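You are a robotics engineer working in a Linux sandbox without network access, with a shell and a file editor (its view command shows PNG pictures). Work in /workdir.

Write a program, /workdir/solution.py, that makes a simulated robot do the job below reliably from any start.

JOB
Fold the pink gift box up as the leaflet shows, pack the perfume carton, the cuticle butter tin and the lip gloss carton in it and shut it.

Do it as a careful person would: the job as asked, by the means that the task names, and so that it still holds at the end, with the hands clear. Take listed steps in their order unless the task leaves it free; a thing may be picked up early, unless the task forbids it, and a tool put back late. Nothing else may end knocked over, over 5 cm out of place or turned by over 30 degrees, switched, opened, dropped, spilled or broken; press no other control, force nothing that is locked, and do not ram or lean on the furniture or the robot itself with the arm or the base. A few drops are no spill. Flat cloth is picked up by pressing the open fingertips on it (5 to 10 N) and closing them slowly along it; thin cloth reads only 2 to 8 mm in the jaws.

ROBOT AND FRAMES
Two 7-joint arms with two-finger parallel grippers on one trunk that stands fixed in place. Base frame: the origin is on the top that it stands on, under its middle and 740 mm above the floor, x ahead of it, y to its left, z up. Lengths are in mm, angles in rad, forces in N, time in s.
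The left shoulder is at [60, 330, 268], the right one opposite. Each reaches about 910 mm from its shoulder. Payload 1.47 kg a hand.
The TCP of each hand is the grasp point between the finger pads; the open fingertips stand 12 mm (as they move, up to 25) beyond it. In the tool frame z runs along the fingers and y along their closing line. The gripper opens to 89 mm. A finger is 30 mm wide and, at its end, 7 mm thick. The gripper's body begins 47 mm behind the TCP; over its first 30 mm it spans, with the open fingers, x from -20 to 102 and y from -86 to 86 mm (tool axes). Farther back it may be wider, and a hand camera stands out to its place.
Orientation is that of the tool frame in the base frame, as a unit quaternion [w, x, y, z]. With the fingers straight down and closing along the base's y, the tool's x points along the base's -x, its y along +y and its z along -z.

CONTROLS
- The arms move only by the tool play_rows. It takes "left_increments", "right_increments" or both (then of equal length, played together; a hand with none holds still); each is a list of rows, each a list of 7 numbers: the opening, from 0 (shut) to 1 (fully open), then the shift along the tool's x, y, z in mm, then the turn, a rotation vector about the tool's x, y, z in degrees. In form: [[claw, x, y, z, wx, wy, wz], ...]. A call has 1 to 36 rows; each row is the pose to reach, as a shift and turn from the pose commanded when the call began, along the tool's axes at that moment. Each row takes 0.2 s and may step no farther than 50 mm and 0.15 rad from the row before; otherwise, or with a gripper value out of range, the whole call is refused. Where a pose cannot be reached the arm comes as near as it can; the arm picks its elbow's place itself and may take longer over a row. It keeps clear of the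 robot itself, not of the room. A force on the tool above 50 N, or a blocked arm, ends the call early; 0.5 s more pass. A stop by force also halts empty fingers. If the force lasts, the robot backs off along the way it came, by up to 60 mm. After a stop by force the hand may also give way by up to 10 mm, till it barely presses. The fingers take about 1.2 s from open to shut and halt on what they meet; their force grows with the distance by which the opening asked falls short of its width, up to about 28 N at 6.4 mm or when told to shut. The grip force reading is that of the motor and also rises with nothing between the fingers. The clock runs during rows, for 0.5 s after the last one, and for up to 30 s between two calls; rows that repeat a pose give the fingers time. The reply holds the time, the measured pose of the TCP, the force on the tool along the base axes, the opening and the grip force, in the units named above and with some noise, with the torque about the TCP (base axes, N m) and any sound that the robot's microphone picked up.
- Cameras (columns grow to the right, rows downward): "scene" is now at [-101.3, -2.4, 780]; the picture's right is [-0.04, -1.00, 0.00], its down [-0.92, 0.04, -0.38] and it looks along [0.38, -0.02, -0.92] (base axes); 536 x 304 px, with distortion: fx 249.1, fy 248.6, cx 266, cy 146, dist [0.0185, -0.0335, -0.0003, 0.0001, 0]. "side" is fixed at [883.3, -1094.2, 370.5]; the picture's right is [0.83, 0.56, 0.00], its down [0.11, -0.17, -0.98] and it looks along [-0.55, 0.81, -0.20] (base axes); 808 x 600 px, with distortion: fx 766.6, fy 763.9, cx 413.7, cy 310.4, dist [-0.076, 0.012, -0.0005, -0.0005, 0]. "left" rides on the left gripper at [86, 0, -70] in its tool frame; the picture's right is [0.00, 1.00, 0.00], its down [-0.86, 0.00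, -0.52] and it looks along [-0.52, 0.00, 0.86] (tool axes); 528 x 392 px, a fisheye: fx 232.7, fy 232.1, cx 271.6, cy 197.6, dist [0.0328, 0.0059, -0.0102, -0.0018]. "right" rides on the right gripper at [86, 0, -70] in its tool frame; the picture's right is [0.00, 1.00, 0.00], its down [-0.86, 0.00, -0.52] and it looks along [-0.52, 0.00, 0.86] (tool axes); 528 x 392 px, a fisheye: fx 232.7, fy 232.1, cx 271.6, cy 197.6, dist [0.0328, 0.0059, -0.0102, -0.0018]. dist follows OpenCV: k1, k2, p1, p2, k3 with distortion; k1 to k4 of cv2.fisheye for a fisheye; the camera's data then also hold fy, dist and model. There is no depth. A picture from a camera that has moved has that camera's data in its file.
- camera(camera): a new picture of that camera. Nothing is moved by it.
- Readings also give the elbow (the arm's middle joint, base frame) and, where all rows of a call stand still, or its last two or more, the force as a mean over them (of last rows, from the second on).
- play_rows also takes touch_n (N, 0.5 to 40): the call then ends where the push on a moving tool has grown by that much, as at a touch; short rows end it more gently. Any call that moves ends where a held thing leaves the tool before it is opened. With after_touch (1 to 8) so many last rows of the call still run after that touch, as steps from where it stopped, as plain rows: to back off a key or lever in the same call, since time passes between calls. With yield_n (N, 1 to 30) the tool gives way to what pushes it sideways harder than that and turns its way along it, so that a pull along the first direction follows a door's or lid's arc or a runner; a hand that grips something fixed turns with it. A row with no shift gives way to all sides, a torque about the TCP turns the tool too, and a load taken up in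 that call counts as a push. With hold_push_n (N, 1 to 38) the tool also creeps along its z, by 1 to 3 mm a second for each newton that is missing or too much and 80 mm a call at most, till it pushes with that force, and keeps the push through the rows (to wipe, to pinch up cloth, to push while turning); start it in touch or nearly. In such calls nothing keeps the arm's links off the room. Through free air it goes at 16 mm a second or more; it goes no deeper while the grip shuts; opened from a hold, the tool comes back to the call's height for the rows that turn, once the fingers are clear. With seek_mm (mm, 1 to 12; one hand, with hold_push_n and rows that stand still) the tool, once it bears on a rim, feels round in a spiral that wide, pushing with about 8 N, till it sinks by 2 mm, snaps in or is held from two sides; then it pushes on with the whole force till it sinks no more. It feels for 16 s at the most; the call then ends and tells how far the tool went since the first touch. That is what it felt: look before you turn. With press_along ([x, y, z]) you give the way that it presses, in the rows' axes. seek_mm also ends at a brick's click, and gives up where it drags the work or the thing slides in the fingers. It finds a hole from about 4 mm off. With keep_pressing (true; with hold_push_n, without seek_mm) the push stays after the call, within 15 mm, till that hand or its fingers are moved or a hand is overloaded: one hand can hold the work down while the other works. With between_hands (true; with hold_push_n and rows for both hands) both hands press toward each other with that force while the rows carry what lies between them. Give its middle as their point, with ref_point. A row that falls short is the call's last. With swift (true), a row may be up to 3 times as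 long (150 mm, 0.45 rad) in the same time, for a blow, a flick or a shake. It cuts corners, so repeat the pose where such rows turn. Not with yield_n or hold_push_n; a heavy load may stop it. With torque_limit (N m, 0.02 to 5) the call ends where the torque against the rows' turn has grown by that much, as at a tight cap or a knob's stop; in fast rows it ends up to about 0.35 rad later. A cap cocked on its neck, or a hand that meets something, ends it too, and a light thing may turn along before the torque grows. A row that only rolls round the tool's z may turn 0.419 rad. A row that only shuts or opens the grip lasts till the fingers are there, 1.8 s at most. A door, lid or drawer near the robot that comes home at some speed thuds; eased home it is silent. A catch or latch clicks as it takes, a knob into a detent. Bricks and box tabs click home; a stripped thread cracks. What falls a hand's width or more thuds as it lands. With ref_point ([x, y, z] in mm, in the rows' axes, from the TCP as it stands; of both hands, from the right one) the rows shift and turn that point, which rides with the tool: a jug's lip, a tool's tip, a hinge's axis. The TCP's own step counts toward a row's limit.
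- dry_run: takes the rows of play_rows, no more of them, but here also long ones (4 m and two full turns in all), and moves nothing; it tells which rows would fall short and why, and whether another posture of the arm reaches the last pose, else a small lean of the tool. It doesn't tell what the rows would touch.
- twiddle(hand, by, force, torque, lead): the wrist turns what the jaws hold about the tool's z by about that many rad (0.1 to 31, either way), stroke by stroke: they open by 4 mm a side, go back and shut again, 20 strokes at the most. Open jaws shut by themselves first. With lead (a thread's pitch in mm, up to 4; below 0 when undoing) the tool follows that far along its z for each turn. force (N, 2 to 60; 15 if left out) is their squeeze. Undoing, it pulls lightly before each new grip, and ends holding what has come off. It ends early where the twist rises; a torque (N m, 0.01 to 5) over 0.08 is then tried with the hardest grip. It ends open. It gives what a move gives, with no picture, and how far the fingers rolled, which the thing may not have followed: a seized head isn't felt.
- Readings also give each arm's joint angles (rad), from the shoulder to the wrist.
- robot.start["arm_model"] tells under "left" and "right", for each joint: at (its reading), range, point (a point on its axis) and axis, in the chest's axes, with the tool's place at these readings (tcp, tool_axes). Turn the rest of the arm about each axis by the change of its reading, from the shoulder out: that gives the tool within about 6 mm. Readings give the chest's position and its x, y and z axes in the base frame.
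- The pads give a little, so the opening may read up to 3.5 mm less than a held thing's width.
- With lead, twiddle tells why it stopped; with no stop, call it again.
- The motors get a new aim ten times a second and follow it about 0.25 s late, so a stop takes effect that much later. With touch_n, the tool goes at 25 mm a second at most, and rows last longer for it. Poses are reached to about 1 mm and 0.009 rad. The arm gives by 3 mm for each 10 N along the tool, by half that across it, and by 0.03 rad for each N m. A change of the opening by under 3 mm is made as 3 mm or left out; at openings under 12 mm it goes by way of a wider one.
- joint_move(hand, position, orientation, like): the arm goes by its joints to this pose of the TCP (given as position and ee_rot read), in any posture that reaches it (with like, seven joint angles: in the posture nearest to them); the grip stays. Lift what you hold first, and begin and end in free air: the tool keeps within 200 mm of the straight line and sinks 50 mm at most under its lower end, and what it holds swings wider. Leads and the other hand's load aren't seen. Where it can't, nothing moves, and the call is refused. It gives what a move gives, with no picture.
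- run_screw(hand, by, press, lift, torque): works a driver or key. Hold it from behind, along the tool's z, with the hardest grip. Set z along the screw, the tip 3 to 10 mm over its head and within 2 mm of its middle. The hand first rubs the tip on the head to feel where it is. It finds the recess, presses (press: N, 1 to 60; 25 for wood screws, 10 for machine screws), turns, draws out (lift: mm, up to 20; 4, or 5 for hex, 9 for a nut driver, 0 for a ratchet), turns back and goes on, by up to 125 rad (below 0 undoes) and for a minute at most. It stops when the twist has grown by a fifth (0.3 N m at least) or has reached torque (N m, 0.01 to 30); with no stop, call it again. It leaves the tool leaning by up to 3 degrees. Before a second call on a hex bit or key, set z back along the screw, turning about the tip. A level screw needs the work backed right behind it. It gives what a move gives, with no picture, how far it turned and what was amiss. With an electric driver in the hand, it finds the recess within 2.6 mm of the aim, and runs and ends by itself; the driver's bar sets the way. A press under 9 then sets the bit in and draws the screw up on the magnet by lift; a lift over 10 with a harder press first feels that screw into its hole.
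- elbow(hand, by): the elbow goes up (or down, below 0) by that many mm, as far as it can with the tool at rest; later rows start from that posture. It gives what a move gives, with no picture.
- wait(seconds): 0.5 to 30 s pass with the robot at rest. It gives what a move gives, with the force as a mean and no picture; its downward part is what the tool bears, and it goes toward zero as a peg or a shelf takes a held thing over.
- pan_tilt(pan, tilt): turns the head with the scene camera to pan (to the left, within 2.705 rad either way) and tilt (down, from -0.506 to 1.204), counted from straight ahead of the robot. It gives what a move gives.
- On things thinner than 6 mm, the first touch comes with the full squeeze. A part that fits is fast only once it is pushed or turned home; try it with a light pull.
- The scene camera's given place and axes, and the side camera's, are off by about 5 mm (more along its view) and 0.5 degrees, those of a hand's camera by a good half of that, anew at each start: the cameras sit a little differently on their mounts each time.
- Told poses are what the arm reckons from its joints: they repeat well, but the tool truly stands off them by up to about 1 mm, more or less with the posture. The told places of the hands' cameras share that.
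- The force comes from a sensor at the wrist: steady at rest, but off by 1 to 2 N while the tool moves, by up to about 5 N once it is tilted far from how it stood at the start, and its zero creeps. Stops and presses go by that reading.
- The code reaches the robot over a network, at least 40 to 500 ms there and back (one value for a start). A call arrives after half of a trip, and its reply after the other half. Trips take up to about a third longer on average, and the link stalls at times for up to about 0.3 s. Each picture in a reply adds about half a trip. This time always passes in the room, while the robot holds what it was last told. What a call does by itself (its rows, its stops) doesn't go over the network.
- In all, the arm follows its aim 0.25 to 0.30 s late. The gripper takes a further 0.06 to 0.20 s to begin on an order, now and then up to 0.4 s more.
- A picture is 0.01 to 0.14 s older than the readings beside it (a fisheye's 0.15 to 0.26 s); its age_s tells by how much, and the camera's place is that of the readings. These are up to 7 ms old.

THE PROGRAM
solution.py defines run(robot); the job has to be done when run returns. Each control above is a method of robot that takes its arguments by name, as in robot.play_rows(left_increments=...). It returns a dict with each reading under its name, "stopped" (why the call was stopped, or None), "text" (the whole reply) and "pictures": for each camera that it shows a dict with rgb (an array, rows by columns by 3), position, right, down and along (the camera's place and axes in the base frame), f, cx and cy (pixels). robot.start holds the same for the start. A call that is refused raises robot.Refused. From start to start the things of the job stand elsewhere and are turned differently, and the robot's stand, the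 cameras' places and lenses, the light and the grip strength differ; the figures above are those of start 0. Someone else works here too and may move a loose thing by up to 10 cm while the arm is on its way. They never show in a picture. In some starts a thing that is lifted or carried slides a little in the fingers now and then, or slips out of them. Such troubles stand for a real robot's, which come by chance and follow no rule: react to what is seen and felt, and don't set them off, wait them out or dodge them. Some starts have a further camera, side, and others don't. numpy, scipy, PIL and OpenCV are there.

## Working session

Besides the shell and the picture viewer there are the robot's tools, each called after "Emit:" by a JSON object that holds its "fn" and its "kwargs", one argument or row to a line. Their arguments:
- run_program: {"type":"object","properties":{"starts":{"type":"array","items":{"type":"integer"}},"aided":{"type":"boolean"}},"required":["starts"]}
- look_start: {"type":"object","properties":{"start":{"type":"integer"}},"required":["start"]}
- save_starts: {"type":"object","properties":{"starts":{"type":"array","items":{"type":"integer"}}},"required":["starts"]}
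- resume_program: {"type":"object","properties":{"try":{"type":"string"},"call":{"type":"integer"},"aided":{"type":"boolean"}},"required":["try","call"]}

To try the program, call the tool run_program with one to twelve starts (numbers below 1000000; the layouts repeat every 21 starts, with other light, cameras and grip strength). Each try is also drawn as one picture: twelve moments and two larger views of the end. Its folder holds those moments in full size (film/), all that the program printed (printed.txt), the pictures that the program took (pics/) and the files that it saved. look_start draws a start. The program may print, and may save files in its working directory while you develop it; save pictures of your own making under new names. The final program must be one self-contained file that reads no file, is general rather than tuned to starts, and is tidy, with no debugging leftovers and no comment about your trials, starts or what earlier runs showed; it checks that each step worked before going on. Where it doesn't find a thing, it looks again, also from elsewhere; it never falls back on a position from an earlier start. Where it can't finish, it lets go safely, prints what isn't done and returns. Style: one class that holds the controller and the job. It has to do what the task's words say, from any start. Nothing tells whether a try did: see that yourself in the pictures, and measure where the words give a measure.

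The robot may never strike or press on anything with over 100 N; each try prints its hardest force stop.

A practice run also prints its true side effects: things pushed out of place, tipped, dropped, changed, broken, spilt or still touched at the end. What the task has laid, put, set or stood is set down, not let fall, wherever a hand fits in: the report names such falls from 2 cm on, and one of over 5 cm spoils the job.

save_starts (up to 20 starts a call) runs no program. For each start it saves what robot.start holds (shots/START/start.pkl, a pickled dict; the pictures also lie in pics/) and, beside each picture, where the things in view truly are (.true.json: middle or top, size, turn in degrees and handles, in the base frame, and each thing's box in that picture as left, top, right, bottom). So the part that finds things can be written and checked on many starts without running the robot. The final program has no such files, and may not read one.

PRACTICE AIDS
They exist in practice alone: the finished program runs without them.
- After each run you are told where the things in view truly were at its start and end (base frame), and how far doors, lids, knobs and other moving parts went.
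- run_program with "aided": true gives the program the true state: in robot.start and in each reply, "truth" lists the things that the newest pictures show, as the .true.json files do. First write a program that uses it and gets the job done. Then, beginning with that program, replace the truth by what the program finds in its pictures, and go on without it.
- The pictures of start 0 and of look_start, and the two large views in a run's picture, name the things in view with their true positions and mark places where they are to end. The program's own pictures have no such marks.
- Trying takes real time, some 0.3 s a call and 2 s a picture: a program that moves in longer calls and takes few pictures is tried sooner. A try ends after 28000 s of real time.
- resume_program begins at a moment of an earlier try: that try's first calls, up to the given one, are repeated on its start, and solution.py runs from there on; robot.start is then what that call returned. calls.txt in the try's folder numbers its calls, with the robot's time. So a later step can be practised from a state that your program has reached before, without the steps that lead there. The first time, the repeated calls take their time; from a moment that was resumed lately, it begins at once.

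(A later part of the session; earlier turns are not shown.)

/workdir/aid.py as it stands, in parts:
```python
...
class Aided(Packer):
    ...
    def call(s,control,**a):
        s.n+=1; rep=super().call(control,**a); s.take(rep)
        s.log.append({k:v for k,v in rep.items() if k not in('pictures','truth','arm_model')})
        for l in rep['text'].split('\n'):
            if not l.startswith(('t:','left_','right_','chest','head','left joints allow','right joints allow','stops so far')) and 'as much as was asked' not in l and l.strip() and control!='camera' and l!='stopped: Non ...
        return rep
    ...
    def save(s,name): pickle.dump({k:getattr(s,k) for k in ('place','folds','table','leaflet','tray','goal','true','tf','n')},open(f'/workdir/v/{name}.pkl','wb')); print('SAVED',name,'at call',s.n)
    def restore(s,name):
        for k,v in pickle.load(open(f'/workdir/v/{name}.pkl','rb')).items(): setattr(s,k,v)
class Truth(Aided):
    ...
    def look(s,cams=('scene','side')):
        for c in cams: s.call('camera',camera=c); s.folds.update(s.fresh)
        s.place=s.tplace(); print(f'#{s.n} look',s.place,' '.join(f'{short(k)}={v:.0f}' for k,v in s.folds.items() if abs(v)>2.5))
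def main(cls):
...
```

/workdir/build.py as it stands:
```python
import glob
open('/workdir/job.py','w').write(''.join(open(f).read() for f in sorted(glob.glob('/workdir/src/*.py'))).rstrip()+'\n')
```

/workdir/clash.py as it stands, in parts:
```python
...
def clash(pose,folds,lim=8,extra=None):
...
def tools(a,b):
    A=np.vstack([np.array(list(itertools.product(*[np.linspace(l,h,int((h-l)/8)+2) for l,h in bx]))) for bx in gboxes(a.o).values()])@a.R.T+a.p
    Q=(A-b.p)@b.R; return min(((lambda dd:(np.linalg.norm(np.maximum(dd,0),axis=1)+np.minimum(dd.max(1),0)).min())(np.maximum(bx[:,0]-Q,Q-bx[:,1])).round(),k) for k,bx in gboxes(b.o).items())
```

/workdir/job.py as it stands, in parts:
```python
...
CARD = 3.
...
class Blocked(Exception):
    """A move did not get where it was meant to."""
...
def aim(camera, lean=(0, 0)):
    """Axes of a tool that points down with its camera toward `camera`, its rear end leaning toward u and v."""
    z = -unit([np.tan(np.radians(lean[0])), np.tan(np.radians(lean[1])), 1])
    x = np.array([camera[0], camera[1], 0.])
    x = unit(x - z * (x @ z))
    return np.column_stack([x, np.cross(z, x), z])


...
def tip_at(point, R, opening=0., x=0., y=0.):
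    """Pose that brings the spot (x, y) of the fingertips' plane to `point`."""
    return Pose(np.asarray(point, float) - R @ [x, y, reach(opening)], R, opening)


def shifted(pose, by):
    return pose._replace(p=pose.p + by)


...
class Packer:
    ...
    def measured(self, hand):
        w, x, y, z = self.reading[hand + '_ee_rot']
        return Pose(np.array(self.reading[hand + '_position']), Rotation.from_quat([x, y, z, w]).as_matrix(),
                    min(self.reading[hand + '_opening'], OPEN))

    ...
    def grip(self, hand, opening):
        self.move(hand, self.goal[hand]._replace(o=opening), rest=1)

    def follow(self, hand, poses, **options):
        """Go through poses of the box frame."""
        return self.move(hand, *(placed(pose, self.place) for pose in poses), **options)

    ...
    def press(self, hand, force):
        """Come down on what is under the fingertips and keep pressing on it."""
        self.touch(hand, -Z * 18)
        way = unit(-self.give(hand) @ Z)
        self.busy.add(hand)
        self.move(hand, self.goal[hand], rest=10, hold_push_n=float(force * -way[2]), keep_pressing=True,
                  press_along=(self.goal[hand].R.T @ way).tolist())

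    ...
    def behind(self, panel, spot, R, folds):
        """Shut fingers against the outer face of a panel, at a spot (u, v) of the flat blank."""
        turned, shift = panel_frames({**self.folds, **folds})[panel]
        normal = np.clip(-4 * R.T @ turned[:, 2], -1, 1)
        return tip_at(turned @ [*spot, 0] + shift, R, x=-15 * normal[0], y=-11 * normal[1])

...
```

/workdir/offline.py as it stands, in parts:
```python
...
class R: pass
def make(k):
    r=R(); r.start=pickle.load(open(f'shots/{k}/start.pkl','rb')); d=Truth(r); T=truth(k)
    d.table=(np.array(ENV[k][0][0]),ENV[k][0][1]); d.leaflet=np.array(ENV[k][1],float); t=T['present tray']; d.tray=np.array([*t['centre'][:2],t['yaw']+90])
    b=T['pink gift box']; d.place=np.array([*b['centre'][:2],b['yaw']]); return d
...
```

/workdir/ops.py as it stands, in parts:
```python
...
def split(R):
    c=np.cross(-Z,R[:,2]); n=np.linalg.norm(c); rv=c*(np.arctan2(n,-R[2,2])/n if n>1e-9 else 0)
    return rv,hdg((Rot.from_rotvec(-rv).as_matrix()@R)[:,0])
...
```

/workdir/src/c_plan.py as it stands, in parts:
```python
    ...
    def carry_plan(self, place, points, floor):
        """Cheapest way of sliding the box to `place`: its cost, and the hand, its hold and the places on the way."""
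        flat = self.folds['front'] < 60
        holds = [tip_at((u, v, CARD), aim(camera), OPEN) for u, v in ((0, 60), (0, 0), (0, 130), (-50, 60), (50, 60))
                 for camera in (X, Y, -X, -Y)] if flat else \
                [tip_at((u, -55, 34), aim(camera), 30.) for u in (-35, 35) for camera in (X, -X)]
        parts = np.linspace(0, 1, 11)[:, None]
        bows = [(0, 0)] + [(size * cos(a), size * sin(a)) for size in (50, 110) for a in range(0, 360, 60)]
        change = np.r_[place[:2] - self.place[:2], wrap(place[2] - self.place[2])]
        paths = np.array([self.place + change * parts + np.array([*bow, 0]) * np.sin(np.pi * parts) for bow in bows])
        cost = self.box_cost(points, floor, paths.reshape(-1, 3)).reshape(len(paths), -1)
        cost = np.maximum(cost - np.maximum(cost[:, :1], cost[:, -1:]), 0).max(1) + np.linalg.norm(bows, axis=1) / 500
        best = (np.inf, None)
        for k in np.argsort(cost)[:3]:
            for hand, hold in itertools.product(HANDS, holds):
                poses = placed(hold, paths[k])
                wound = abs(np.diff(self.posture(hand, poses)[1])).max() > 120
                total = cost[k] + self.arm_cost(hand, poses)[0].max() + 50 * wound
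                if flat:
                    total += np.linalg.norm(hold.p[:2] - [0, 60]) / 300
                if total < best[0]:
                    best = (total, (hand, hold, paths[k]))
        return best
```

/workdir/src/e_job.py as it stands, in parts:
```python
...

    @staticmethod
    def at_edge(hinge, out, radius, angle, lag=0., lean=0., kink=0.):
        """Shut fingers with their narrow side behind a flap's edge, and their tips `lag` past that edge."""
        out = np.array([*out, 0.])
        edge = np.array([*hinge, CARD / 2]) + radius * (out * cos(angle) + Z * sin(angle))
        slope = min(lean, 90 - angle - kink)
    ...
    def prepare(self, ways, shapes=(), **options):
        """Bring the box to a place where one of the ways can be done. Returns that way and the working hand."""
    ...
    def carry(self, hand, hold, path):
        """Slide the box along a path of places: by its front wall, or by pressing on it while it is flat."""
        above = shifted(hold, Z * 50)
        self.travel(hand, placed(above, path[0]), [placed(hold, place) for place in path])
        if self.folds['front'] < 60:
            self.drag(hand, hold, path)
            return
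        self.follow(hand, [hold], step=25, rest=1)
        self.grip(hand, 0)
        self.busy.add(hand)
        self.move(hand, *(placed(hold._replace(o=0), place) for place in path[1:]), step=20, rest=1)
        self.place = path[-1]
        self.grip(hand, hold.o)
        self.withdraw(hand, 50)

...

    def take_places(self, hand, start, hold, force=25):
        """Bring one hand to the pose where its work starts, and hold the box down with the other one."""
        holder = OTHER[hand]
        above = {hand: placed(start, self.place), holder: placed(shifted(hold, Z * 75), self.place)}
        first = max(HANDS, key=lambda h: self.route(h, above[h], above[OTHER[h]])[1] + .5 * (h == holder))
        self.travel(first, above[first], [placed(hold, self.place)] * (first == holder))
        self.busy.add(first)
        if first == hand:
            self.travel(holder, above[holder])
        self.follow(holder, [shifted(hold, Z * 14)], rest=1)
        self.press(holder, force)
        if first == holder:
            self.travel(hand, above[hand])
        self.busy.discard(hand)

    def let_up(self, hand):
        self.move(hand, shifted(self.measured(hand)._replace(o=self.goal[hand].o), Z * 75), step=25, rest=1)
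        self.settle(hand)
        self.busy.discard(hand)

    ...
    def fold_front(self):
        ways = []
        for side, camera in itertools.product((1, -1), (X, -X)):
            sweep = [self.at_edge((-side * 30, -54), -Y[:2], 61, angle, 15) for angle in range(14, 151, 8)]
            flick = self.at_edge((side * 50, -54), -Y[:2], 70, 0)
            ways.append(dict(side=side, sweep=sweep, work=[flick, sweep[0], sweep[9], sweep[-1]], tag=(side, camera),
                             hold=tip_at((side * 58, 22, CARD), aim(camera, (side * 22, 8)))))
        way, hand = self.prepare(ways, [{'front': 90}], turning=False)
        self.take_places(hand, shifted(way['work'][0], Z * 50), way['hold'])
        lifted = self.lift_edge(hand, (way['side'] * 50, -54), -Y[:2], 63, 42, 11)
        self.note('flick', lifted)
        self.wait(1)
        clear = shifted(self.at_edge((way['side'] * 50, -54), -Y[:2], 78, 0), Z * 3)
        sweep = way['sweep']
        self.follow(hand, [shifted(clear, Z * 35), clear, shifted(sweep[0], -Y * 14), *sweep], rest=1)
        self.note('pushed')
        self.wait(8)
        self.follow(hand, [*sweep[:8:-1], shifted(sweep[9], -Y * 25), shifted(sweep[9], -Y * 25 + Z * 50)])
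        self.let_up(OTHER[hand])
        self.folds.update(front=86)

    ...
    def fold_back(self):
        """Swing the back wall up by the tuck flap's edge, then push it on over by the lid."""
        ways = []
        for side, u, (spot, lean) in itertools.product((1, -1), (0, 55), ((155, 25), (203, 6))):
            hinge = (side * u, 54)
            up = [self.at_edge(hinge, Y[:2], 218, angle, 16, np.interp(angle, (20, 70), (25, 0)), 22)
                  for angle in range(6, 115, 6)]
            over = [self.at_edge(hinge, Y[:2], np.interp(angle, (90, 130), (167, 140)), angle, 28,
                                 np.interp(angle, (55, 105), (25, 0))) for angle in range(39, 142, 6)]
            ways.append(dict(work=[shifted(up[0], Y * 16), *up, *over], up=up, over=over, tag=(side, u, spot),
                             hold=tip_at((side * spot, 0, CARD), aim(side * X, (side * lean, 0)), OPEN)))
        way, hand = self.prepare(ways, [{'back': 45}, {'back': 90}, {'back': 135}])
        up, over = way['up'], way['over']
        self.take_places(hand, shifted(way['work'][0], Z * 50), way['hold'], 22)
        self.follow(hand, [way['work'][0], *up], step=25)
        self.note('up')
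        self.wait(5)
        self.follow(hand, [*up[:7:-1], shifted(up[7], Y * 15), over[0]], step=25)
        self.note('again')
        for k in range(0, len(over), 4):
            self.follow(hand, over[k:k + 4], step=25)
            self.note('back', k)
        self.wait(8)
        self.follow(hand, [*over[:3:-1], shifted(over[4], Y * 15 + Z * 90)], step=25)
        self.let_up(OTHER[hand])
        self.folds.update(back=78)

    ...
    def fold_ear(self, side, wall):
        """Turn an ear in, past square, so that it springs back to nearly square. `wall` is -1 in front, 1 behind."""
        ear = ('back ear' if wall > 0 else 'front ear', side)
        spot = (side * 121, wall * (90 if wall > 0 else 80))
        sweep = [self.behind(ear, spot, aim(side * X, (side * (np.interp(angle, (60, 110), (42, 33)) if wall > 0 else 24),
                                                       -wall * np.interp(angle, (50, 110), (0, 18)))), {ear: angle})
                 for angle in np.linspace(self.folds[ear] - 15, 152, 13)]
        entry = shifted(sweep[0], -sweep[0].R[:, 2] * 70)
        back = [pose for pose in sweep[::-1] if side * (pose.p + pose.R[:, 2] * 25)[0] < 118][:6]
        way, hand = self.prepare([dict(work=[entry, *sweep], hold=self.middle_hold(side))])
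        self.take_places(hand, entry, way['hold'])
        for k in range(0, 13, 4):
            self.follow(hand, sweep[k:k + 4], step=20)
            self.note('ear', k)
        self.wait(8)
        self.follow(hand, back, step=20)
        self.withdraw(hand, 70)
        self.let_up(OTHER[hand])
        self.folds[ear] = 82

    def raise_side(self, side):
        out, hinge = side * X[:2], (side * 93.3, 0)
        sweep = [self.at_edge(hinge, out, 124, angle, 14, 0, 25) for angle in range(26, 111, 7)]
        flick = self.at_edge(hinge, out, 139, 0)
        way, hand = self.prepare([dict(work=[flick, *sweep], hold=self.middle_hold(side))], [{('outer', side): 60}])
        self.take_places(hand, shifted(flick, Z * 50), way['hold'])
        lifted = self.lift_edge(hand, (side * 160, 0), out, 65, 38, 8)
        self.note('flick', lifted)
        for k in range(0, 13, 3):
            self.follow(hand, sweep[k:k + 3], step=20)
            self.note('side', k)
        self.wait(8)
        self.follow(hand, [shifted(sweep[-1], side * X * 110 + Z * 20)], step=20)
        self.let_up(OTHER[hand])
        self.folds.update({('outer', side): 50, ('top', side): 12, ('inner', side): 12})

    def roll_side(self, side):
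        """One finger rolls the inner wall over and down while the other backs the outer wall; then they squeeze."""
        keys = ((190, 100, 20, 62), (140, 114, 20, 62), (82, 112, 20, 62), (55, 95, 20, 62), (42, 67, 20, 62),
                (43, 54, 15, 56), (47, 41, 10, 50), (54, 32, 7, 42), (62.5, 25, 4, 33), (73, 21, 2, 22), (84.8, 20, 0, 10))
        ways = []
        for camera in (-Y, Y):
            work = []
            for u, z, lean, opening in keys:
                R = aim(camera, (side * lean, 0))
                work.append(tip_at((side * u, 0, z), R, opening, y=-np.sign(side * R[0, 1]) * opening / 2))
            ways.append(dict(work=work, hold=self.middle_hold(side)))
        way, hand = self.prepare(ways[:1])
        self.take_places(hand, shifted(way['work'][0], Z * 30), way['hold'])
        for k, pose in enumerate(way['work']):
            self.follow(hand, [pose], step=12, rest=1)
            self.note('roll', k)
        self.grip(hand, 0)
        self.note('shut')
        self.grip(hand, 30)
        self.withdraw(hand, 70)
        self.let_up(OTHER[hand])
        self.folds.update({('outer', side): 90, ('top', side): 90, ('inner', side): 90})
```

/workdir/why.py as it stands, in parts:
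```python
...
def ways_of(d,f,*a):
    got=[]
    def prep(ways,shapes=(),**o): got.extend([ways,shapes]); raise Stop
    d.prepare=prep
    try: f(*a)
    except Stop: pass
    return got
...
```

```bash
cd /workdir && python - <<'E'
from why import *; from clash import *
d=make(9); d.restore('s9c'); ear=('back ear',1)
def worst(s,skip): 
    v=[(float(x.split('=')[1]),x) for x in s.split() if not x.startswith(skip)]; return min(v) if v else (30,'')
for a in (-15,15,45,65,85,105,125,140):
    res=[]
    for lu in (30,38,46,54):
        for lv in (0,-10,-20,-30):
            P=d.behind(ear,(121,86),aim(X,(lu,lv)),{ear:a})
            res.append((min(worst(clash(P,{**d.folds,ear:max(a,0),'back':b},30),'be+') for b in (72,88)),lu,lv))
    print(a,[(w[1],lu,lv) for w,lu,lv in sorted(res,reverse=True)[:7]])
E
```

```text
-15 [('w+:side=15', 46, 0), ('table=15', 46, -30), ('table=12', 46, -10), ('table=12', 46, -20), ('w+:body0=7', 38, -30), ('w+:side=4', 38, 0), ('w+:side=4', 38, -20)]
15 [('table=18', 46, -30), ('w+:kn2-=16', 38, -30), ('o+:tip+=13', 38, 0), ('w+:side=12', 38, -10), ('w+:side=12', 38, -20), ('table=11', 46, -20), ('table=7', 46, -10)]
45 [('w+:body0=16', 46, -30), ('table=14', 46, -20), ('w+:body1=13', 38, -20), ('table=10', 46, -10), ('table=9', 46, 0), ('w+:side=8', 38, -10), ('w+:body0=7', 38, -30)]
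65 [('back:tip-=14', 46, -20), ('table=11', 46, -10), ('table=10', 46, 0), ('w+:body0=7', 46, -30), ('w+:side=5', 38, -10), ('w+:body1=5', 38, -20), ('table=3', 54, -30)]
85 [('w+:body1=8', 46, -10), ('w+:body0=5', 46, -20), ('w+:kn2-=3', 46, -30), ('w+:kn2-=3', 30, -30), ('w+:side=2', 46, 0), ('w+:kn2-=2', 38, -30), ('table=-0', 54, -30)]
105 [('w+:kn2-=9', 46, -30), ('fe+:body0=8', 38, -30), ('fe+:body0=7', 30, -30), ('w+:kn2-=2', 46, -20), ('w+:kn2-=2', 38, -20), ('w+:kn2-=2', 30, -20), ('w+:body1=2', 46, 0)]
125 [('fe+:body0=7', 30, -30), ('w+:kn2-=6', 38, -30), ('w+:kn2-=5', 46, -30), ('w+:kn2-=-2', 38, -20), ('w+:kn2-=-2', 30, -20), ('w+:kn2-=-3', 46, -20), ('w+:body1=-5', 46, 0)]
140 [('w+:kn2-=1', 30, -30), ('w+:kn2-=-0', 38, -30), ('w+:kn2-=-1', 46, -30), ('i+:cam=-2', 54, -30), ('w+:kn2-=-6', 30, -20), ('w+:kn2-=-7', 54, -20), ('w+:kn2-=-7', 46, -20)]
```

```bash
cd /workdir && cat >> clash.py <<'E'
def worst(s,skip=()):
    v=[(float(x.split('=')[1]),x) for x in s.split() if not x.startswith(skip)]; return min(v) if v else (30,'')
E
python - <<'E'
from why import *; from clash import *
d=make(9); d.restore('s9c'); ear=('back ear',1)
A=(-15,20,50,70,90,110,128,140); T={}
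for h in (-45,-20,0,20,45,70):
  for lu in (35,42,48):
    for lv in (0,-12,-24,-36):
      for a in A:
        P=d.behind(ear,(123,86),aim((cos(h),sin(h)),(lu,lv)),{ear:a})
        T[h,lu,lv,a]=min(worst(clash(P,{**d.folds,ear:max(a,0),'back':b},30),'be+') for b in (73,86))
for h in (-45,-20,0,20,45,70):
    print(h,[max((T[h,lu,lv,a][0],lu,lv) for lu in (35,42,48) for lv in (0,-12,-24,-36)) for a in A])
best=sorted(((min(T[h,lu,lv,a][0] for a in A[:-2]),h,lu,lv) for h,lu,lv,_ in T if _==-15),reverse=True)[:6]
for b in best: print(b,[T[(*b[1:],a)][1] for a in A])
E
```

```text
-45 [(9.0, 42, -36), (17.0, 35, -36), (20.0, 35, -24), (16.0, 48, -12), (15.0, 35, -24), (13.0, 35, -24), (13.0, 35, -24), (8.0, 35, -24)]
-20 [(17.0, 42, -36), (18.0, 48, 0), (19.0, 35, -36), (18.0, 35, -24), (13.0, 42, -24), (9.0, 42, -24), (7.0, 42, -24), (4.0, 35, -24)]
0 [(15.0, 48, -36), (19.0, 48, -36), (16.0, 42, -12), (11.0, 48, -24), (15.0, 48, -36), (10.0, 42, -24), (4.0, 42, -24), (3.0, 48, -36)]
20 [(16.0, 48, -12), (13.0, 42, 0), (11.0, 48, -36), (17.0, 48, -36), (14.0, 48, -36), (8.0, 48, -36), (3.0, 48, -36), (1.0, 48, -24)]
45 [(6.0, 48, 0), (7.0, 48, -36), (18.0, 48, -36), (18.0, 48, -36), (19.0, 35, -36), (13.0, 35, -36), (13.0, 48, -24), (11.0, 48, -24)]
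70 [(-5.0, 48, -36), (14.0, 48, -36), (17.0, 48, -36), (22.0, 35, -36), (18.0, 35, -36), (11.0, 48, -24), (21.0, 48, -24), (18.0, 48, -24)]
(9.0, -20, 42, -24) ['w+:body0=11', 'table=12', 'table=13', 'table=14', 'back:tip-=13', 'w+:body0=9', 'fe+:body0=7', 'w+:kn2-=2']
(8.0, 20, 48, -36) ['w+:kn2-=8', 'w+:kn2-=8', 'w+:kn2-=11', 'w+:kn2-=17', 'o+:tip+=14', 'fe+:body1=8', 'fe+:body1=3', 'fe+:body1=-3']
(6.0, -20, 42, -36) ['table=17', 'table=8', 'table=11', 'table=12', 'table=13', 'i+:cam=6', 'fe+:body1=-2', 'fe+:body1=-1']
(6.0, -20, 35, -36) ['w+:body0=7', 'o+:tip+=16', 'o+:tip+=19', 'w+:body0=16', 'w+:kn2-=11', 'fe+:body0=6', 'fe+:body0=-4', 'fe+:body1=-4']
(6.0, -45, 35, -36) ['w+:kn+=6', 'w+:fin+=17', 'i+:cam=15', 'fe+:body0=10', 'fe+:body0=6', 'fe+:body0=6', 'fe+:body0=4', 'front:body0=-0']
(5.0, 0, 48, -24) ['table=7', 'table=9', 'table=12', 'w+:body0=11', 'w+:kn2-=5', 'i+:cam=5', 'i+:cam=1', 'w+:kn2-=-2']
```

```bash
cd /workdir && python - <<'E'
s=open('src/e_job.py').read()
a=s.index("        spot = (side * 121, wall * (90"); b=s.index("        entry = shifted(sweep[0], -sweep[0].R[:, 2] * 70)")
s=s[:a]+'''        R = aim((side, -.36), (side * 42, -24)) if wall > 0 else aim(side * X, (side * 20, 10))
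        sweep = [self.behind(ear, (side * 123, wall * (86 if wall > 0 else 80)), R, {ear: angle})
                 for angle in np.linspace(self.folds[ear] - 15, 144, 13)]
'''+s[b:]
open('src/e_job.py','w').write(s)
E
python build.py; python - <<'E'
from why import *; from clash import *
d=make(9); d.restore('s9c'); d.folds['back ear',1]=80
ways,_=ways_of(d,d.fold_ear,1,-1); W=ways[0]['work']
for P,a in list(zip(W,np.r_[0,np.linspace(-22,144,13)]))[::2]: print(int(a),clash(P,{**d.folds,('front ear',1):max(a,-7)},15),tools(P,ways[0]['hold']))
d.folds['front ear',1]=80
ways,_=ways_of(d,d.raise_side,1); W=ways[0]['work']
for P,a in list(zip(W[1:],range(26,111,7)))[::2]: print(a,clash(P,{**d.folds,('outer',1):a-9,('top',1):9,('inner',1):9},15),tools(P,ways[0]['hold']))
print('hold',clash(ways[0]['hold'],{**d.folds,('outer',1):101,('top',1):9,('inner',1):9},25))
ways,_=ways_of(d,d.roll_side,1)
for w in ways:
  for P in w['work']: print(P.p,P.o,clash(P,{**d.folds,('outer',1):0},15),tools(P,w['hold']))
E
cat > solution.py <<'E'
import sys; sys.path.insert(0,'/workdir')
from aid import *
@main(Truth)
def run(d):
    d.restore('s9c')
    d.fold_ear(1,1); d.look(); d.save('s9d')
    d.fold_ear(1,-1); d.look(); d.save('s9e')
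    d.raise_side(1); d.look(); d.save('s9f')
E
```

```text
0  (np.float64(98.0), 'body')
-8 fe+:fin-=-8 (np.float64(80.0), 'body')
19 fe+:fin-=-4 (np.float64(95.0), 'body')
47 fe+:fin-=-0 (np.float64(87.0), 'body')
74 fe+:tip-=1 (np.float64(74.0), 'body')
102 fe+:tip+=1 be+:kn-=7 o+:tip-=15 (np.float64(59.0), 'body')
130 floor:tip-=15 fe+:tip+=3 be+:kn-=4 o+:tip-=14 (np.float64(44.0), 'body')
26 i+:fin+=-6 (np.float64(141.0), 'body')
40 i+:fin+=-5 (np.float64(127.0), 'body')
54 i+:fin+=-4 (np.float64(108.0), 'body')
68 i+:fin+=-2 (np.float64(85.0), 'body')
82 i+:tip+=3 (np.float64(63.0), 'wrist')
96 i+:tip+=3 (np.float64(36.0), 'wrist')
110 i+:tip+=3 (np.float64(9.0), 'wrist')
hold floor:tip+=-2 front:kn2-=3 back:body0=24 lid:body1=23 i+:body=23 fe-:cam=18 table=1
[226.2   0.  108.8] 62  (np.float64(148.0), 'body')
[176.2   0.  122.8] 62  (np.float64(101.0), 'body')
[118.2   0.  120.8] 62  (np.float64(44.0), 'body')
[ 91.2   0.  103.8] 62  (np.float64(17.0), 'body')
[78.2  0.  75.8] 62 fe+:tip-=0 be+:tip-=0 (np.float64(2.0), 'side')
[75.7  0.  67.9] 56 fe+:tip-=-3 be+:tip-=-3 (np.float64(-3.0), 'side')
[75.6  0.  59.2] 50 fe+:tip-=-3 be+:tip-=-3 (np.float64(-3.0), 'side')
[77.8  0.  53.2] 42 fe+:tip-=-4 be+:tip-=-4 (np.float64(-1.0), 'side')
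[80.7  0.  48.6] 33 fe+:tip-=-4 be+:tip-=-4 (np.float64(2.0), 'side')
[84.9  0.  45.9] 22 fe+:tip-=-5 be+:tip-=-5 (np.float64(7.0), 'side')
[89.8  0.  45.2] 10 fe+:fin-=-5 be+:fin-=-5 (np.float64(13.0), 'body')
```

Emit:
{"fn": "resume_program", "kwargs": {
  "try": "039_start9",
  "call": 87,
  "aided": true
}}

```text
start 9: the program ran to its end; ended at 302 s after 36 calls; force stops 1, the hardest at 53 N; side effects: gift is still touched; gift right front ear is still touched; picture: runs/040_start9/film.png
truly, at the start (base frame, mm): pink gift box middle [184.0, -114.0, 2.0], turned 56.0 degrees; perfume carton middle [505.0, 158.0, 13.0], turned -65.0 degrees; pink gift box inside top [181.0, -111.0, 3.0], turned 56.0 degrees; cuticle butter tin middle [432.0, 125.0, 13.0], turned -65.0 degrees; lip gloss carton middle [569.0, 187.0, 13.0], turned -65.0 degrees; pink gift box right front ear middle [318.0, -66.0, 2.0], turned to -0.0 degrees (shut 90.0, open 0.0); present tray middle [496.0, 154.0, 5.0], turned -65.0 degrees; pink gift box front wall middle [255.0, -161.0, 2.0], turned to 0.0 degrees (shut 90.0, open 0.0); pink gift box right outer wall middle [254.0, -10.0, 2.0], turned to -0.0 degrees (shut 90.0, open 0.0); pink gift box right wall top middle [273.0, 19.0, 2.0], turned to 0.0 degrees (shut 90.0, open 0.0); pink gift box right inner wall middle [292.0, 48.0, 2.0], turned to 0.0 degrees (shut 90.0, open 0.0); pink gift box left front ear middle [191.0, -255.0, 2.0], turned to -0.0 degrees (shut 90.0, open 0.0); pink gift box right back ear middle [178.0, 28.0, 2.0], turned to 0.0 degrees (shut 90.0, open 0.0); pink gift box back wall middle [113.0, -66.0, 2.0], turned to -0.0 degrees (shut 90.0, open 0.0); pink gift box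 left outer wall middle [115.0, -218.0, 2.0], turned to -0.0 degrees (shut 90.0, open 0.0)
truly, at the end (base frame, mm): pink gift box middle [208.0, -96.0, 2.0], turned -29.0 degrees; perfume carton middle [505.0, 158.0, 13.0], turned -65.0 degrees; pink gift box inside top [210.0, -93.0, 3.0], turned -29.0 degrees; cuticle butter tin middle [432.0, 125.0, 13.0], turned -65.0 degrees; lip gloss carton middle [569.0, 187.0, 13.0], turned -65.0 degrees; pink gift box right front ear middle [278.0, -202.0, 31.0], turned to -4.2 degrees (shut 90.0, open 0.0); pink gift box front wall middle [180.0, -145.0, 33.0], turned to 86.3 degrees (shut 90.0, open 0.0); pink gift box back wall middle [239.0, -41.0, 32.0], turned to 72.4 degrees (shut 90.0, open 0.0); pink gift box right outer wall middle [316.0, -158.0, 2.0], turned to 0.5 degrees (shut 90.0, open 0.0); pink gift box left front ear middle [80.0, -92.0, 31.0], turned to -6.6 degrees (shut 90.0, open 0.0); pink gift box left outer wall middle [99.0, -35.0, 2.0], turned to 0.0 degrees (shut 90.0, open 0.0); pink gift box right wall top middle [347.0, -175.0, 2.0], turned to -0.8 degrees (shut 90.0, open 0.0); pink gift box left back ear middle [140.0, 15.0, 30.0], turned to -1.1 degrees (shut 90.0, open 0.0); pink gift box right back ear middle [310.0, -107.0, 37.0], turned to 78.5 degrees (shut 90.0, open 0.0); pink gift box right inner wall middle [377.0, -192.0, 2.0], turned to 0.7 degrees (shut 90.0, open 0.0); pink gift box lid middle [251.0, -19.0, 112.0], turned to 0.1 degrees (shut 90.0, open 0.0)
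truly, parts that move: pink gift box right front ear turns from 90 (shut) to 0 (open) degrees: -0 at the start, -6.7 to -0 on the way, -4.2 at the end; pink gift box front wall turns from 90 (shut) to 0 (open) degrees: 0 at the start, 0 to 89.8 on the way, 86.3 at the end; pink gift box right outer wall turns from 90 (shut) to 0 (open) degrees: -0 at the start, -0 to 0.5 on the way, 0.5 at the end; pink gift box right wall top turns from 90 (shut) to 0 (open) degrees: 0 at the start, -0.9 to 0 on the way, -0.8 at the end; pink gift box right inner wall turns from 90 (shut) to 0 (open) degrees: 0 at the start, 0 to 1 on the way, 0.7 at the end; pink gift box left front ear turns from 90 (shut) to 0 (open) degrees: -0 at the start, -6.7 to -0 on the way, -6.6 at the end; pink gift box right back ear turns from 90 (shut) to 0 (open) degrees: 0 at the start, -3.5 to 133.4 on the way, 78.5 at the end; pink gift box back wall turns from 90 (shut) to 0 (open) degrees: -0 at the start, -0 to 137.1 on the way, 72.4 at the end
#87 plan 0.84 right [ 210. -100.  -30.] None
#98 look [ 210. -101.  -30.] front=85 back=76 tuck=24 fe+=-7 fe-=-7
#98 plan 0.04 right [ 210. -101.  -30.] None
#107 ear 0 | be+=15 front=84 back=85 fe-=-7 fe+=-7 | l[ 1.  2. 26.] r[4. 0. 3.] [ 208. -100.  -29.] 0
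#108 ear 4 | be+=69 front=84 back=79 fe+=-7 fe-=-7 | l[ 1.  1. 26.] r[1. 1. 0.] [ 208. -100.  -29.] 0
#109 ear 8 | be+=124 front=84 back=79 fe+=-7 fe-=-7 | l[ 1.  1. 26.] r[ 1.  1. -0.] [ 208. -100.  -29.] 0
#110 ear 12 | be+=133 front=84 back=76 fe+=-7 fe-=-7 | l[ 1.  1. 26.] r[0. 0. 0.] [ 208. -100.  -29.] 0
#116 look [208. -98. -29.] front=84 back=72 tuck=24 fe+=-7 be+=79 fe-=-7
SAVED s9d at call 116
#116 plan 0.21 right [208. -98. -29.] None
   ! 123 stopped in row 6 (right hand): the force on the tool passed its limit at 53 N (the readings are from after the stop); the commanded pose is now the measured one
BLOCKED 123 stopped in row 6 (right hand): the force on the tool passed its limit at 53 N (the readings are from after the stop); the commanded pose is now the measured one [[0.03, 0.98, 1.38, 2.29, -1.33, 1.14, -0.64], [0.67, -0.19, -0.34, 2.71, 0.12, 0.95, 0.8]]
         ~^^^    d.fold_ear(1,-1); d.look(); d.save('s9e')  File "/workdir/job.py", line 725, in fold_ear    ~~~~~~~~~~~^^^^^^^^^^^^^^^^^^^^^^^^^^^^^^^    return self.move(hand, *(placed(pose, self.place) for pose in poses), **options)
```

```bash
cd /workdir && python - <<'E'
s=open('src/e_job.py').read()
s=s.replace('''    def take_places(self, hand, start, hold, force=25):
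        """Bring one hand to the pose where its work starts, and hold the box down with the other one."""''','''    def take_places(self, hand, start, hold, force=0):
        """Bring one hand to where its work starts. The other one presses on the box with `force`, or else grips it."""''')
s=s.replace('''        self.follow(holder, [shifted(hold, Z * 14)], rest=1)
        self.press(holder, force)
''','''        if force:
            self.follow(holder, [shifted(hold, Z * 14)], rest=1)
            self.press(holder, force)
        else:
            self.take_wall(holder, hold)
''')
s=s.replace('''    def let_up(self, hand):
''','''    def take_wall(self, hand, hold):
        self.follow(hand, [shifted(hold, Z * 42)])
        self.ease(hand, hold)
        self.grip(hand, 0)
        self.busy.add(hand)

    def ease(self, hand, *poses):
        """Go through poses of the box frame where nothing should be in the way."""
        if self.follow(hand, poses, step=12, touch_n=7):
            raise Blocked(f'something is in the way of the {hand} hand')

    def let_up(self, hand):
        if self.reading[hand + '_gripper_force'] > 15 and self.measured(hand).o > 1:
            self.grip(hand, 34)
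''')
s=s.replace('''        self.follow(hand, [hold], step=25, rest=1)
        self.grip(hand, 0)
        self.busy.add(hand)
''','''        self.take_wall(hand, hold)
''')
s=s.replace("self.take_places(hand, shifted(way['work'][0], Z * 50), way['hold'])\n        lifted","self.take_places(hand, shifted(way['work'][0], Z * 50), way['hold'], 25)\n        lifted")
s=s.replace('''    @staticmethod
    def middle_hold(side):
        return tip_at((-side * 26, -3, CARD), aim((-side, -1), (-side * 6, -5)))
''','''    @staticmethod
    def far_holds(side):
        """Grips on the front wall, away from one side."""
        return [tip_at((-side * 52, -54, 34), aim(-side * X, (-side * lean, 0)), 34.) for lean in (8, 25)]
''')
s=s.replace("self.prepare([dict(work=[entry, *sweep], hold=self.middle_hold(side))])","self.prepare([dict(work=[entry, *sweep], hold=hold) for hold in self.far_holds(side)])")
s=s.replace("self.prepare([dict(work=[flick, *sweep], hold=self.middle_hold(side))], [{('outer', side): 60}])","self.prepare([dict(work=[flick, *sweep], hold=hold) for hold in self.far_holds(side)],\n                                 [{('outer', side): 60}])")
s=s.replace("            ways.append(dict(work=work, hold=self.middle_hold(side)))\n        way, hand = self.prepare(ways[:1])","            ways += [dict(work=work, hold=hold) for hold in self.far_holds(side)]\n        way, hand = self.prepare(ways[:2])")
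s=s.replace("else aim(side * X, (side * 20, 10))","else aim(side * X, (side * 20, 0))")
s=s.replace("np.linspace(self.folds[ear] - 15, 144, 13)","np.linspace(self.folds[ear] - 27, 144, 13)")
s=s.replace("""        for k in range(0, 13, 4):
            self.follow(hand, sweep[k:k + 4], step=20)
""","""        self.ease(hand, sweep[0])
        for k in range(1, 13, 4):
            self.follow(hand, sweep[k:k + 4], step=20)
""")
s=s.replace("np.interp(angle, (90, 130), (167, 140)), angle, 28,","np.interp(angle, (90, 125, 145), (167, 135, 108)), angle, 28,").replace("range(39, 142, 6)","range(42, 151, 6)")
s=s.replace("[*over[:3:-1], shifted(over[4], Y * 15 + Z * 90)]","[*over[:4:-1], shifted(over[5], Y * 20 + Z * 10), shifted(over[5], Y * 20 + Z * 90)]")
s=s.replace("self.folds.update(back=78)","self.folds.update(back=84)")
open('src/e_job.py','w').write(s)
s=open('src/c_plan.py').read()
s=s.replace("tip_at((u, -55, 34), aim(camera), 30.) for u in (-35, 35)","tip_at((u, -54, 34), aim(camera), 34.) for u in (-45, 45)")
open('src/c_plan.py','w').write(s)
E
python build.py; python - <<'E'
from why import *; from clash import *
d=make(9); d.restore('s9c')
for w in (1,-1):
  ear=('back ear' if w>0 else 'front ear',1)
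  ways,_=ways_of(d,d.fold_ear,1,w); W=ways[0]['work']
  for P,a in [list(zip(W,np.r_[0,np.linspace(d.folds[ear]-27,144,13)]))[k] for k in (0,1,3,7,10,13)]: print(int(a),clash(P,{**d.folds,'front':90,ear:max(a,d.folds[ear])},15),tools(P,ways[0]['hold']))
  d.folds[ear]=80
ways,_=ways_of(d,d.raise_side,1); W=ways[0]['work']
print([tools(W[-1],w['hold']) for w in ways])
for w in ways: print('hold',clash(w['hold'],{**d.folds,'front':90,('outer',1):101,('top',1):9,('inner',1):9,('outer',-1):90,('top',-1):90,('inner',-1):90},25))
ways,_=ways_of(d,d.roll_side,1)
for w in ways: print([tools(P,w['hold'])[0].item() for P in w['work']])
E
python offline.py 9; python offline.py 2
cat > solution.py <<'E'
import sys; sys.path.insert(0,'/workdir')
from aid import *
@main(Truth)
def run(d):
    d.restore('s9b')
    d.fold_back(); d.look(); d.save('s9c')
    d.fold_ear(1,1); d.look(); d.save('s9d')
    d.fold_ear(1,-1); d.look(); d.save('s9e')
    d.raise_side(1); d.look(); d.save('s9f')
E
```

```text
0 w+:tip+=14 (np.float64(179.0), 'side')
-28 be+:fin+=1 w+:body0=7 (np.float64(150.0), 'side')
0 be+:fin+=-6 (np.float64(161.0), 'side')
57 be+:fin+=2 o+:tip+=15 table=13 (np.float64(154.0), 'side')
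100 be+:tip+=1 i+:cam=11 table=14 (np.float64(128.0), 'side')
144 floor:tip+=11 front:body0=12 fe+:body0=5 be+:tip-=2 i+:cam=7 w+:kn2-=10 table=10 (np.float64(101.0), 'side')
0  (np.float64(129.0), 'side')
-33 fe+:fin2-=12 (np.float64(96.0), 'side')
-4 fe+:fin-=-1 (np.float64(115.0), 'side')
55 fe+:fin-=4 (np.float64(118.0), 'side')
99 fe+:tip+=0 be+:fin-=13 (np.float64(94.0), 'side')
144 front:kn+=7 fe+:fin+=-1 be+:kn-=14 (np.float64(72.0), 'side')
[(np.float64(48.0), 'side'), (np.float64(85.0), 'side')]
hold front:fin-=15 fe-:fin-=24 o-:fin+=20 t-:fin+=13 i-:fin+=13
hold floor:tip+=25 front:kn-=7 fe-:kn-=11 o-:fin2+=8 t-:fin2+=2 i-:fin2+=2
[181.0, 133.0, 76.0, 47.0, 35.0, 34.0, 32.0, 35.0, 41.0, 47.0, 48.0]
[215.0, 167.0, 110.0, 81.0, 70.0, 69.0, 67.0, 70.0, 73.0, 77.0, 84.0]
fold_front ()   4.16 right [ 210. -100.   56.] (1, array([1., 0., 0.])) left 0.6 s
lift_tuck ()   1.02 left [ 235. -125.    0.] (45, array([1., 0., 0.]), 15) right 1.3 s
fold_back ()   3.19 left [160. -75. -30.] (1, 0, 155) left 2.5 s
fold_ear (1, -1)   1.04 left [285. -50.   0.] None left 1.3 s
fold_ear (1, 1)   0.01 right [285. -50.   0.] None None 0.9 s
raise_side (1,)   1.41 left [285. -50.  90.] None right 1.9 s
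roll_side (1,)   0.67 left [285. -50.  90.] None None 1.0 s
fold_ear (-1, -1)   0.06 right [285. -50.  90.] None None 1.2 s
fold_ear (-1, 1)   0.22 right [285. -50.  90.] None None 1.0 s
raise_side (-1,)   0.87 right [285.  50.  90.] None left 1.8 s
roll_side (-1,)   0.54 right [285.  50.  90.] None None 1.3 s
fold_front ()   50.72 right [ 100. -158.  -94.] (-1, array([-1., -0., -0.])) None 0.1 s
lift_tuck ()   8.12 left [ 110. -125.  -45.] (45, array([-0., -1., -0.]), -15) left 5.1 s
fold_back ()   3.86 left [ 135. -150.  -45.] (1, 0, 155) left 5.4 s
fold_ear (1, -1)   2.91 right [ 385.  175. -150.] None left 6.9 s
fold_ear (1, 1)   0.83 right [ 385.  175. -150.] None None 1.7 s
raise_side (1,)   1.04 right [ 385.  175. -165.] None right 2.7 s
roll_side (1,)   0.78 right [ 435.  150. -165.] None right 1.5 s
fold_ear (-1, -1)   0.11 left [ 435.  150. -165.] None None 1.7 s
fold_ear (-1, 1)   1.02 left [ 360.  125. -150.] None right 1.9 s
raise_side (-1,)   0.02 left [ 360.  125. -150.] None None 2.6 s
roll_side (-1,)   0.22 left [ 360.  125. -150.] None None 1.8 s
```

```bash
cd /workdir && python - <<'E'
s=open('src/e_job.py').read()
s=s.replace("        entry = shifted(sweep[0], -sweep[0].R[:, 2] * 70)\n","        sweep[0] = shifted(sweep[0], [side * 6, 8 * (wall > 0), 0])\n        entry = shifted(sweep[0], [side * 45, 0, 30])\n")
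s=s.replace("for lean in (8, 25)]","for lean in (5, 17)]").replace("-side * 52, -54, 34","-side * 50, -54, 34")
open('src/e_job.py','w').write(s)
E
python build.py; python - <<'E'
from why import *; from clash import *
d=make(9); d.restore('s9c')
for w in (1,-1):
  ear=('back ear' if w>0 else 'front ear',1)
  ways,_=ways_of(d,d.fold_ear,1,w); W=ways[0]['work']
  for t in (0,.3,.6,1): print(t,clash(W[0]._replace(p=W[0].p*(1-t)+W[1].p*t),{**d.folds,'front':90},25))
  print(clash(shifted(W[0],Z*50),d.folds,25))
  d.folds[ear]=80
E
```

```text
0 
0.3 w+:fin+=25
0.6 be+:fin+=18 w+:fin2+=19
1 be+:fin+=10 w+:kn+=11
w+:fin+=15
0 
0.3 fe+:fin-=18
0.6 fe+:fin-=13
1 front:fin-=20 fe+:fin2-=13
```

Emit:
{"fn": "resume_program", "kwargs": {
  "try": "034_start9",
  "call": 55,
  "aided": true
}}

```text
start 9: the program ran to its end; ended at 429 s after 120 calls; force stops 0; side effects: none; picture: runs/041_start9/film.png
truly, at the start (base frame, mm): pink gift box middle [184.0, -114.0, 2.0], turned 56.0 degrees; perfume carton middle [505.0, 158.0, 13.0], turned -65.0 degrees; pink gift box inside top [181.0, -111.0, 3.0], turned 56.0 degrees; cuticle butter tin middle [432.0, 125.0, 13.0], turned -65.0 degrees; lip gloss carton middle [569.0, 187.0, 13.0], turned -65.0 degrees; pink gift box right front ear middle [318.0, -66.0, 2.0], turned to -0.0 degrees (shut 90.0, open 0.0); present tray middle [496.0, 154.0, 5.0], turned -65.0 degrees; pink gift box front wall middle [255.0, -161.0, 2.0], turned to 0.0 degrees (shut 90.0, open 0.0); pink gift box right outer wall middle [254.0, -10.0, 2.0], turned to -0.0 degrees (shut 90.0, open 0.0); pink gift box right wall top middle [273.0, 19.0, 2.0], turned to 0.0 degrees (shut 90.0, open 0.0); pink gift box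 right inner wall middle [292.0, 48.0, 2.0], turned to 0.0 degrees (shut 90.0, open 0.0); pink gift box left front ear middle [191.0, -255.0, 2.0], turned to -0.0 degrees (shut 90.0, open 0.0); pink gift box right back ear middle [178.0, 28.0, 2.0], turned to 0.0 degrees (shut 90.0, open 0.0); pink gift box back wall middle [113.0, -66.0, 2.0], turned to -0.0 degrees (shut 90.0, open 0.0); pink gift box left outer wall middle [115.0, -218.0, 2.0], turned to -0.0 degrees (shut 90.0, open 0.0)
truly, at the end (base frame, mm): pink gift box middle [283.0, -49.0, 2.0], turned 90.0 degrees; perfume carton middle [505.0, 158.0, 13.0], turned -65.0 degrees; pink gift box inside top [279.0, -49.0, 3.0], turned 90.0 degrees; cuticle butter tin middle [432.0, 125.0, 13.0], turned -65.0 degrees; lip gloss carton middle [569.0, 187.0, 13.0], turned -65.0 degrees; pink gift box right inner wall middle [284.0, 101.0, 81.0], turned to 8.8 degrees (shut 90.0, open 0.0); pink gift box front wall middle [340.0, -49.0, 33.0], turned to 84.8 degrees (shut 90.0, open 0.0); pink gift box right wall top middle [284.0, 91.0, 49.0], turned to 20.5 degrees (shut 90.0, open 0.0); pink gift box left front ear middle [343.0, -163.0, 31.0], turned to -6.6 degrees (shut 90.0, open 0.0); pink gift box right lid wing middle [206.0, 56.0, 115.0], turned to 0.1 degrees (shut 90.0, open 0.0); pink gift box left lid wing middle [206.0, -154.0, 115.0], turned to 0.1 degrees (shut 90.0, open 0.0); pink gift box lid middle [206.0, -49.0, 114.0], turned to 5.5 degrees (shut 90.0, open 0.0); pink gift box right outer wall middle [284.0, 67.0, 24.0], turned to 44.3 degrees (shut 90.0, open 0.0); pink gift box right back ear middle [245.0, 45.0, 36.0], turned to 79.1 degrees (shut 90.0, open 0.0); pink gift box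 right front ear middle [317.0, 44.0, 34.0], turned to 81.1 degrees (shut 90.0, open 0.0); pink gift box tuck flap middle [206.0, -49.0, 193.0], turned to 24.2 degrees (shut 90.0, open 0.0)
truly, parts that move: pink gift box right front ear turns from 90 (shut) to 0 (open) degrees: -0 at the start, -6.7 to 88.9 on the way, 81.1 at the end; pink gift box front wall turns from 90 (shut) to 0 (open) degrees: 0 at the start, 0 to 90.3 on the way, 84.8 at the end; pink gift box right outer wall turns from 90 (shut) to 0 (open) degrees: -0 at the start, -0 to 82.7 on the way, 44.3 at the end; pink gift box right wall top turns from 90 (shut) to 0 (open) degrees: 0 at the start, -0.9 to 41.8 on the way, 20.5 at the end; pink gift box right inner wall turns from 90 (shut) to 0 (open) degrees: 0 at the start, 0 to 22.7 on the way, 8.8 at the end; pink gift box left front ear turns from 90 (shut) to 0 (open) degrees: -0 at the start, -6.7 to -0 on the way, -6.6 at the end; pink gift box right back ear turns from 90 (shut) to 0 (open) degrees: 0 at the start, -20.6 to 136.8 on the way, 79.1 at the end; pink gift box back wall turns from 90 (shut) to 0 (open) degrees: -0 at the start, -0 to 145.2 on the way, 75.8 at the end
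 -0.] r[-3.  0. 22.] [161. -76. -30.] 0
#80 back 8 | lid=5 tuck=24 fe+=-7 back=106 front=84 | l[ 0.  1. -0.] r[-3.  0. 22.] [161. -76. -30.] 0
#81 back 12 | lid=5 fe+=-7 back=130 front=84 tuck=24 | l[-1.  0.  1.] r[-3. -0. 22.] [161. -76. -30.] 0
#82 back 16 | lid=18 be+=-6 back=141 front=84 fe+=-7 tuck=24 | l[-6.  3. 20.] r[-2.  0. 22.] [161. -76. -30.] 0
#87 look [160. -76. -30.] front=81 back=86 lid=7 tuck=24 fe+=-7 be+=-8 fe-=-7
SAVED s9c at call 87
#87 plan 1.04 right [260. -50.   0.] None
#99 look [261. -50.   0.] front=85 back=83 lid=6 tuck=24 fe+=-7 be+=-8 fe-=-7
#99 plan 0.04 right [261. -50.   0.] None
#107 ear 1 | be+=18 front=90 fe-=-7 fe+=-7 back=96 lid=6 | l[-1. -1.  0.] r[ 0.  2. -1.] [261. -51.  -1.] 0
#108 ear 5 | be+=74 front=90 fe-=-7 fe+=-7 back=93 lid=6 | l[-2. -1. -0.] r[ 2.  2. -1.] [260. -50.   0.] 0
#109 ear 9 | be+=137 front=90 fe-=-7 fe+=-7 back=85 lid=6 | l[-1.  0. -0.] r[1. 0. 0.] [260. -50.   0.] 0
#116 look [261. -50.   0.] front=85 back=83 lid=6 tuck=24 fe+=-7 be+=79 fe-=-7
SAVED s9d at call 116
#116 plan 0.06 left [261. -50.   0.] None
#129 ear 1 | front=90 fe-=-7 be+=79 back=78 be-=-8 lid=6 | l[-1. -2. -0.] r[ 0.  1. -0.] [260. -50.   1.] 0
#130 ear 5 | front=90 fe-=-7 be+=79 back=78 be-=-8 | l[ 1. -1. -1.] r[-1.  0.  0.] [259. -50.   1.] 0
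#131 ear 9 | front=90 be+=79 fe-=-7 back=78 be-=-8 | l[ 0.  1. -0.] r[-1. -1.  0.] [260. -51.   0.] 0
#138 look [260. -50.   0.] front=85 back=83 lid=6 tuck=24 fe+=81 be+=79 fe-=-7
SAVED s9e at call 138
#138 plan 1.4 left [285. -50.  90.] None
#150 look [284. -49.  90.] front=85 back=76 lid=6 tuck=24 fe+=81 be+=79 fe-=-7
#150 plan 0.1 left [284. -49.  90.] None
#164 flick True | i+=19 front=90 fe-=-7 t+=19 back=76 be-=-8 fe+=81 be+=79 | l[5. 1. 2.] r[-6. -0.  2.] [283. -52.  90.] 0
#165 side 0 | i+=23 front=90 fe-=-7 t+=31 o+=8 be+=79 fe+=81 back=76 | l[2. 0. 0.] r[-2. -0.  0.] [284. -50.  90.] 0
#166 side 3 | i+=22 front=89 fe-=-7 t+=41 o+=27 be+=79 fe+=82 back=76 | l[ 1.  1. -0.] r[-1. -1.  1.] [284. -49.  90.] 0
#167 side 6 | i+=21 front=90 fe-=-7 t+=41 o+=49 be+=79 fe+=86 back=76 | l[1. 1. 0.] r[-1. -0.  0.] [283. -50.  90.] 0
#168 side 9 | i+=20 front=90 fe-=-7 t+=42 o+=69 be+=83 fe+=88 lid=6 | l[0. 0. 1.] r[-0. -0. -0.] [283. -50.  90.] 0
#169 side 12 | i+=20 front=90 fe-=-7 t+=41 o+=77 be+=85 fe+=88 lid=6 tuck=24 | l[-0.  0.  0.] r[-1. -0. -0.] [283. -49.  90.] 0
#175 look [283. -49.  90.] front=85 back=76 lid=6 tuck=24 fe+=81 be+=79 o+=44 t+=20 i+=9 fe-=-7
SAVED s9f at call 175
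```

```bash
cd /workdir
sed -i 's/np.interp(angle, (90, 125, 145), (167, 135, 108)), angle, 28,/np.interp(angle, (90, 125, 144), (167, 135, 120)), angle, 28,/; s/range(42, 151, 6)/range(42, 145, 6)/' src/e_job.py; python build.py
cat > solution.py <<'E'
import sys; sys.path.insert(0,'/workdir')
from aid import *
@main(Truth)
def run(d):
    d.restore('s9f')
    note=d.note
    def n(*a):
        if a[0]=='roll' and a[1] in (2,4,6,8,10): d.call('camera',camera='side')
        note(*a)
    d.note=n
    d.roll_side(1); d.look(); d.save('s9g')
E
```

```text
(no output)
```

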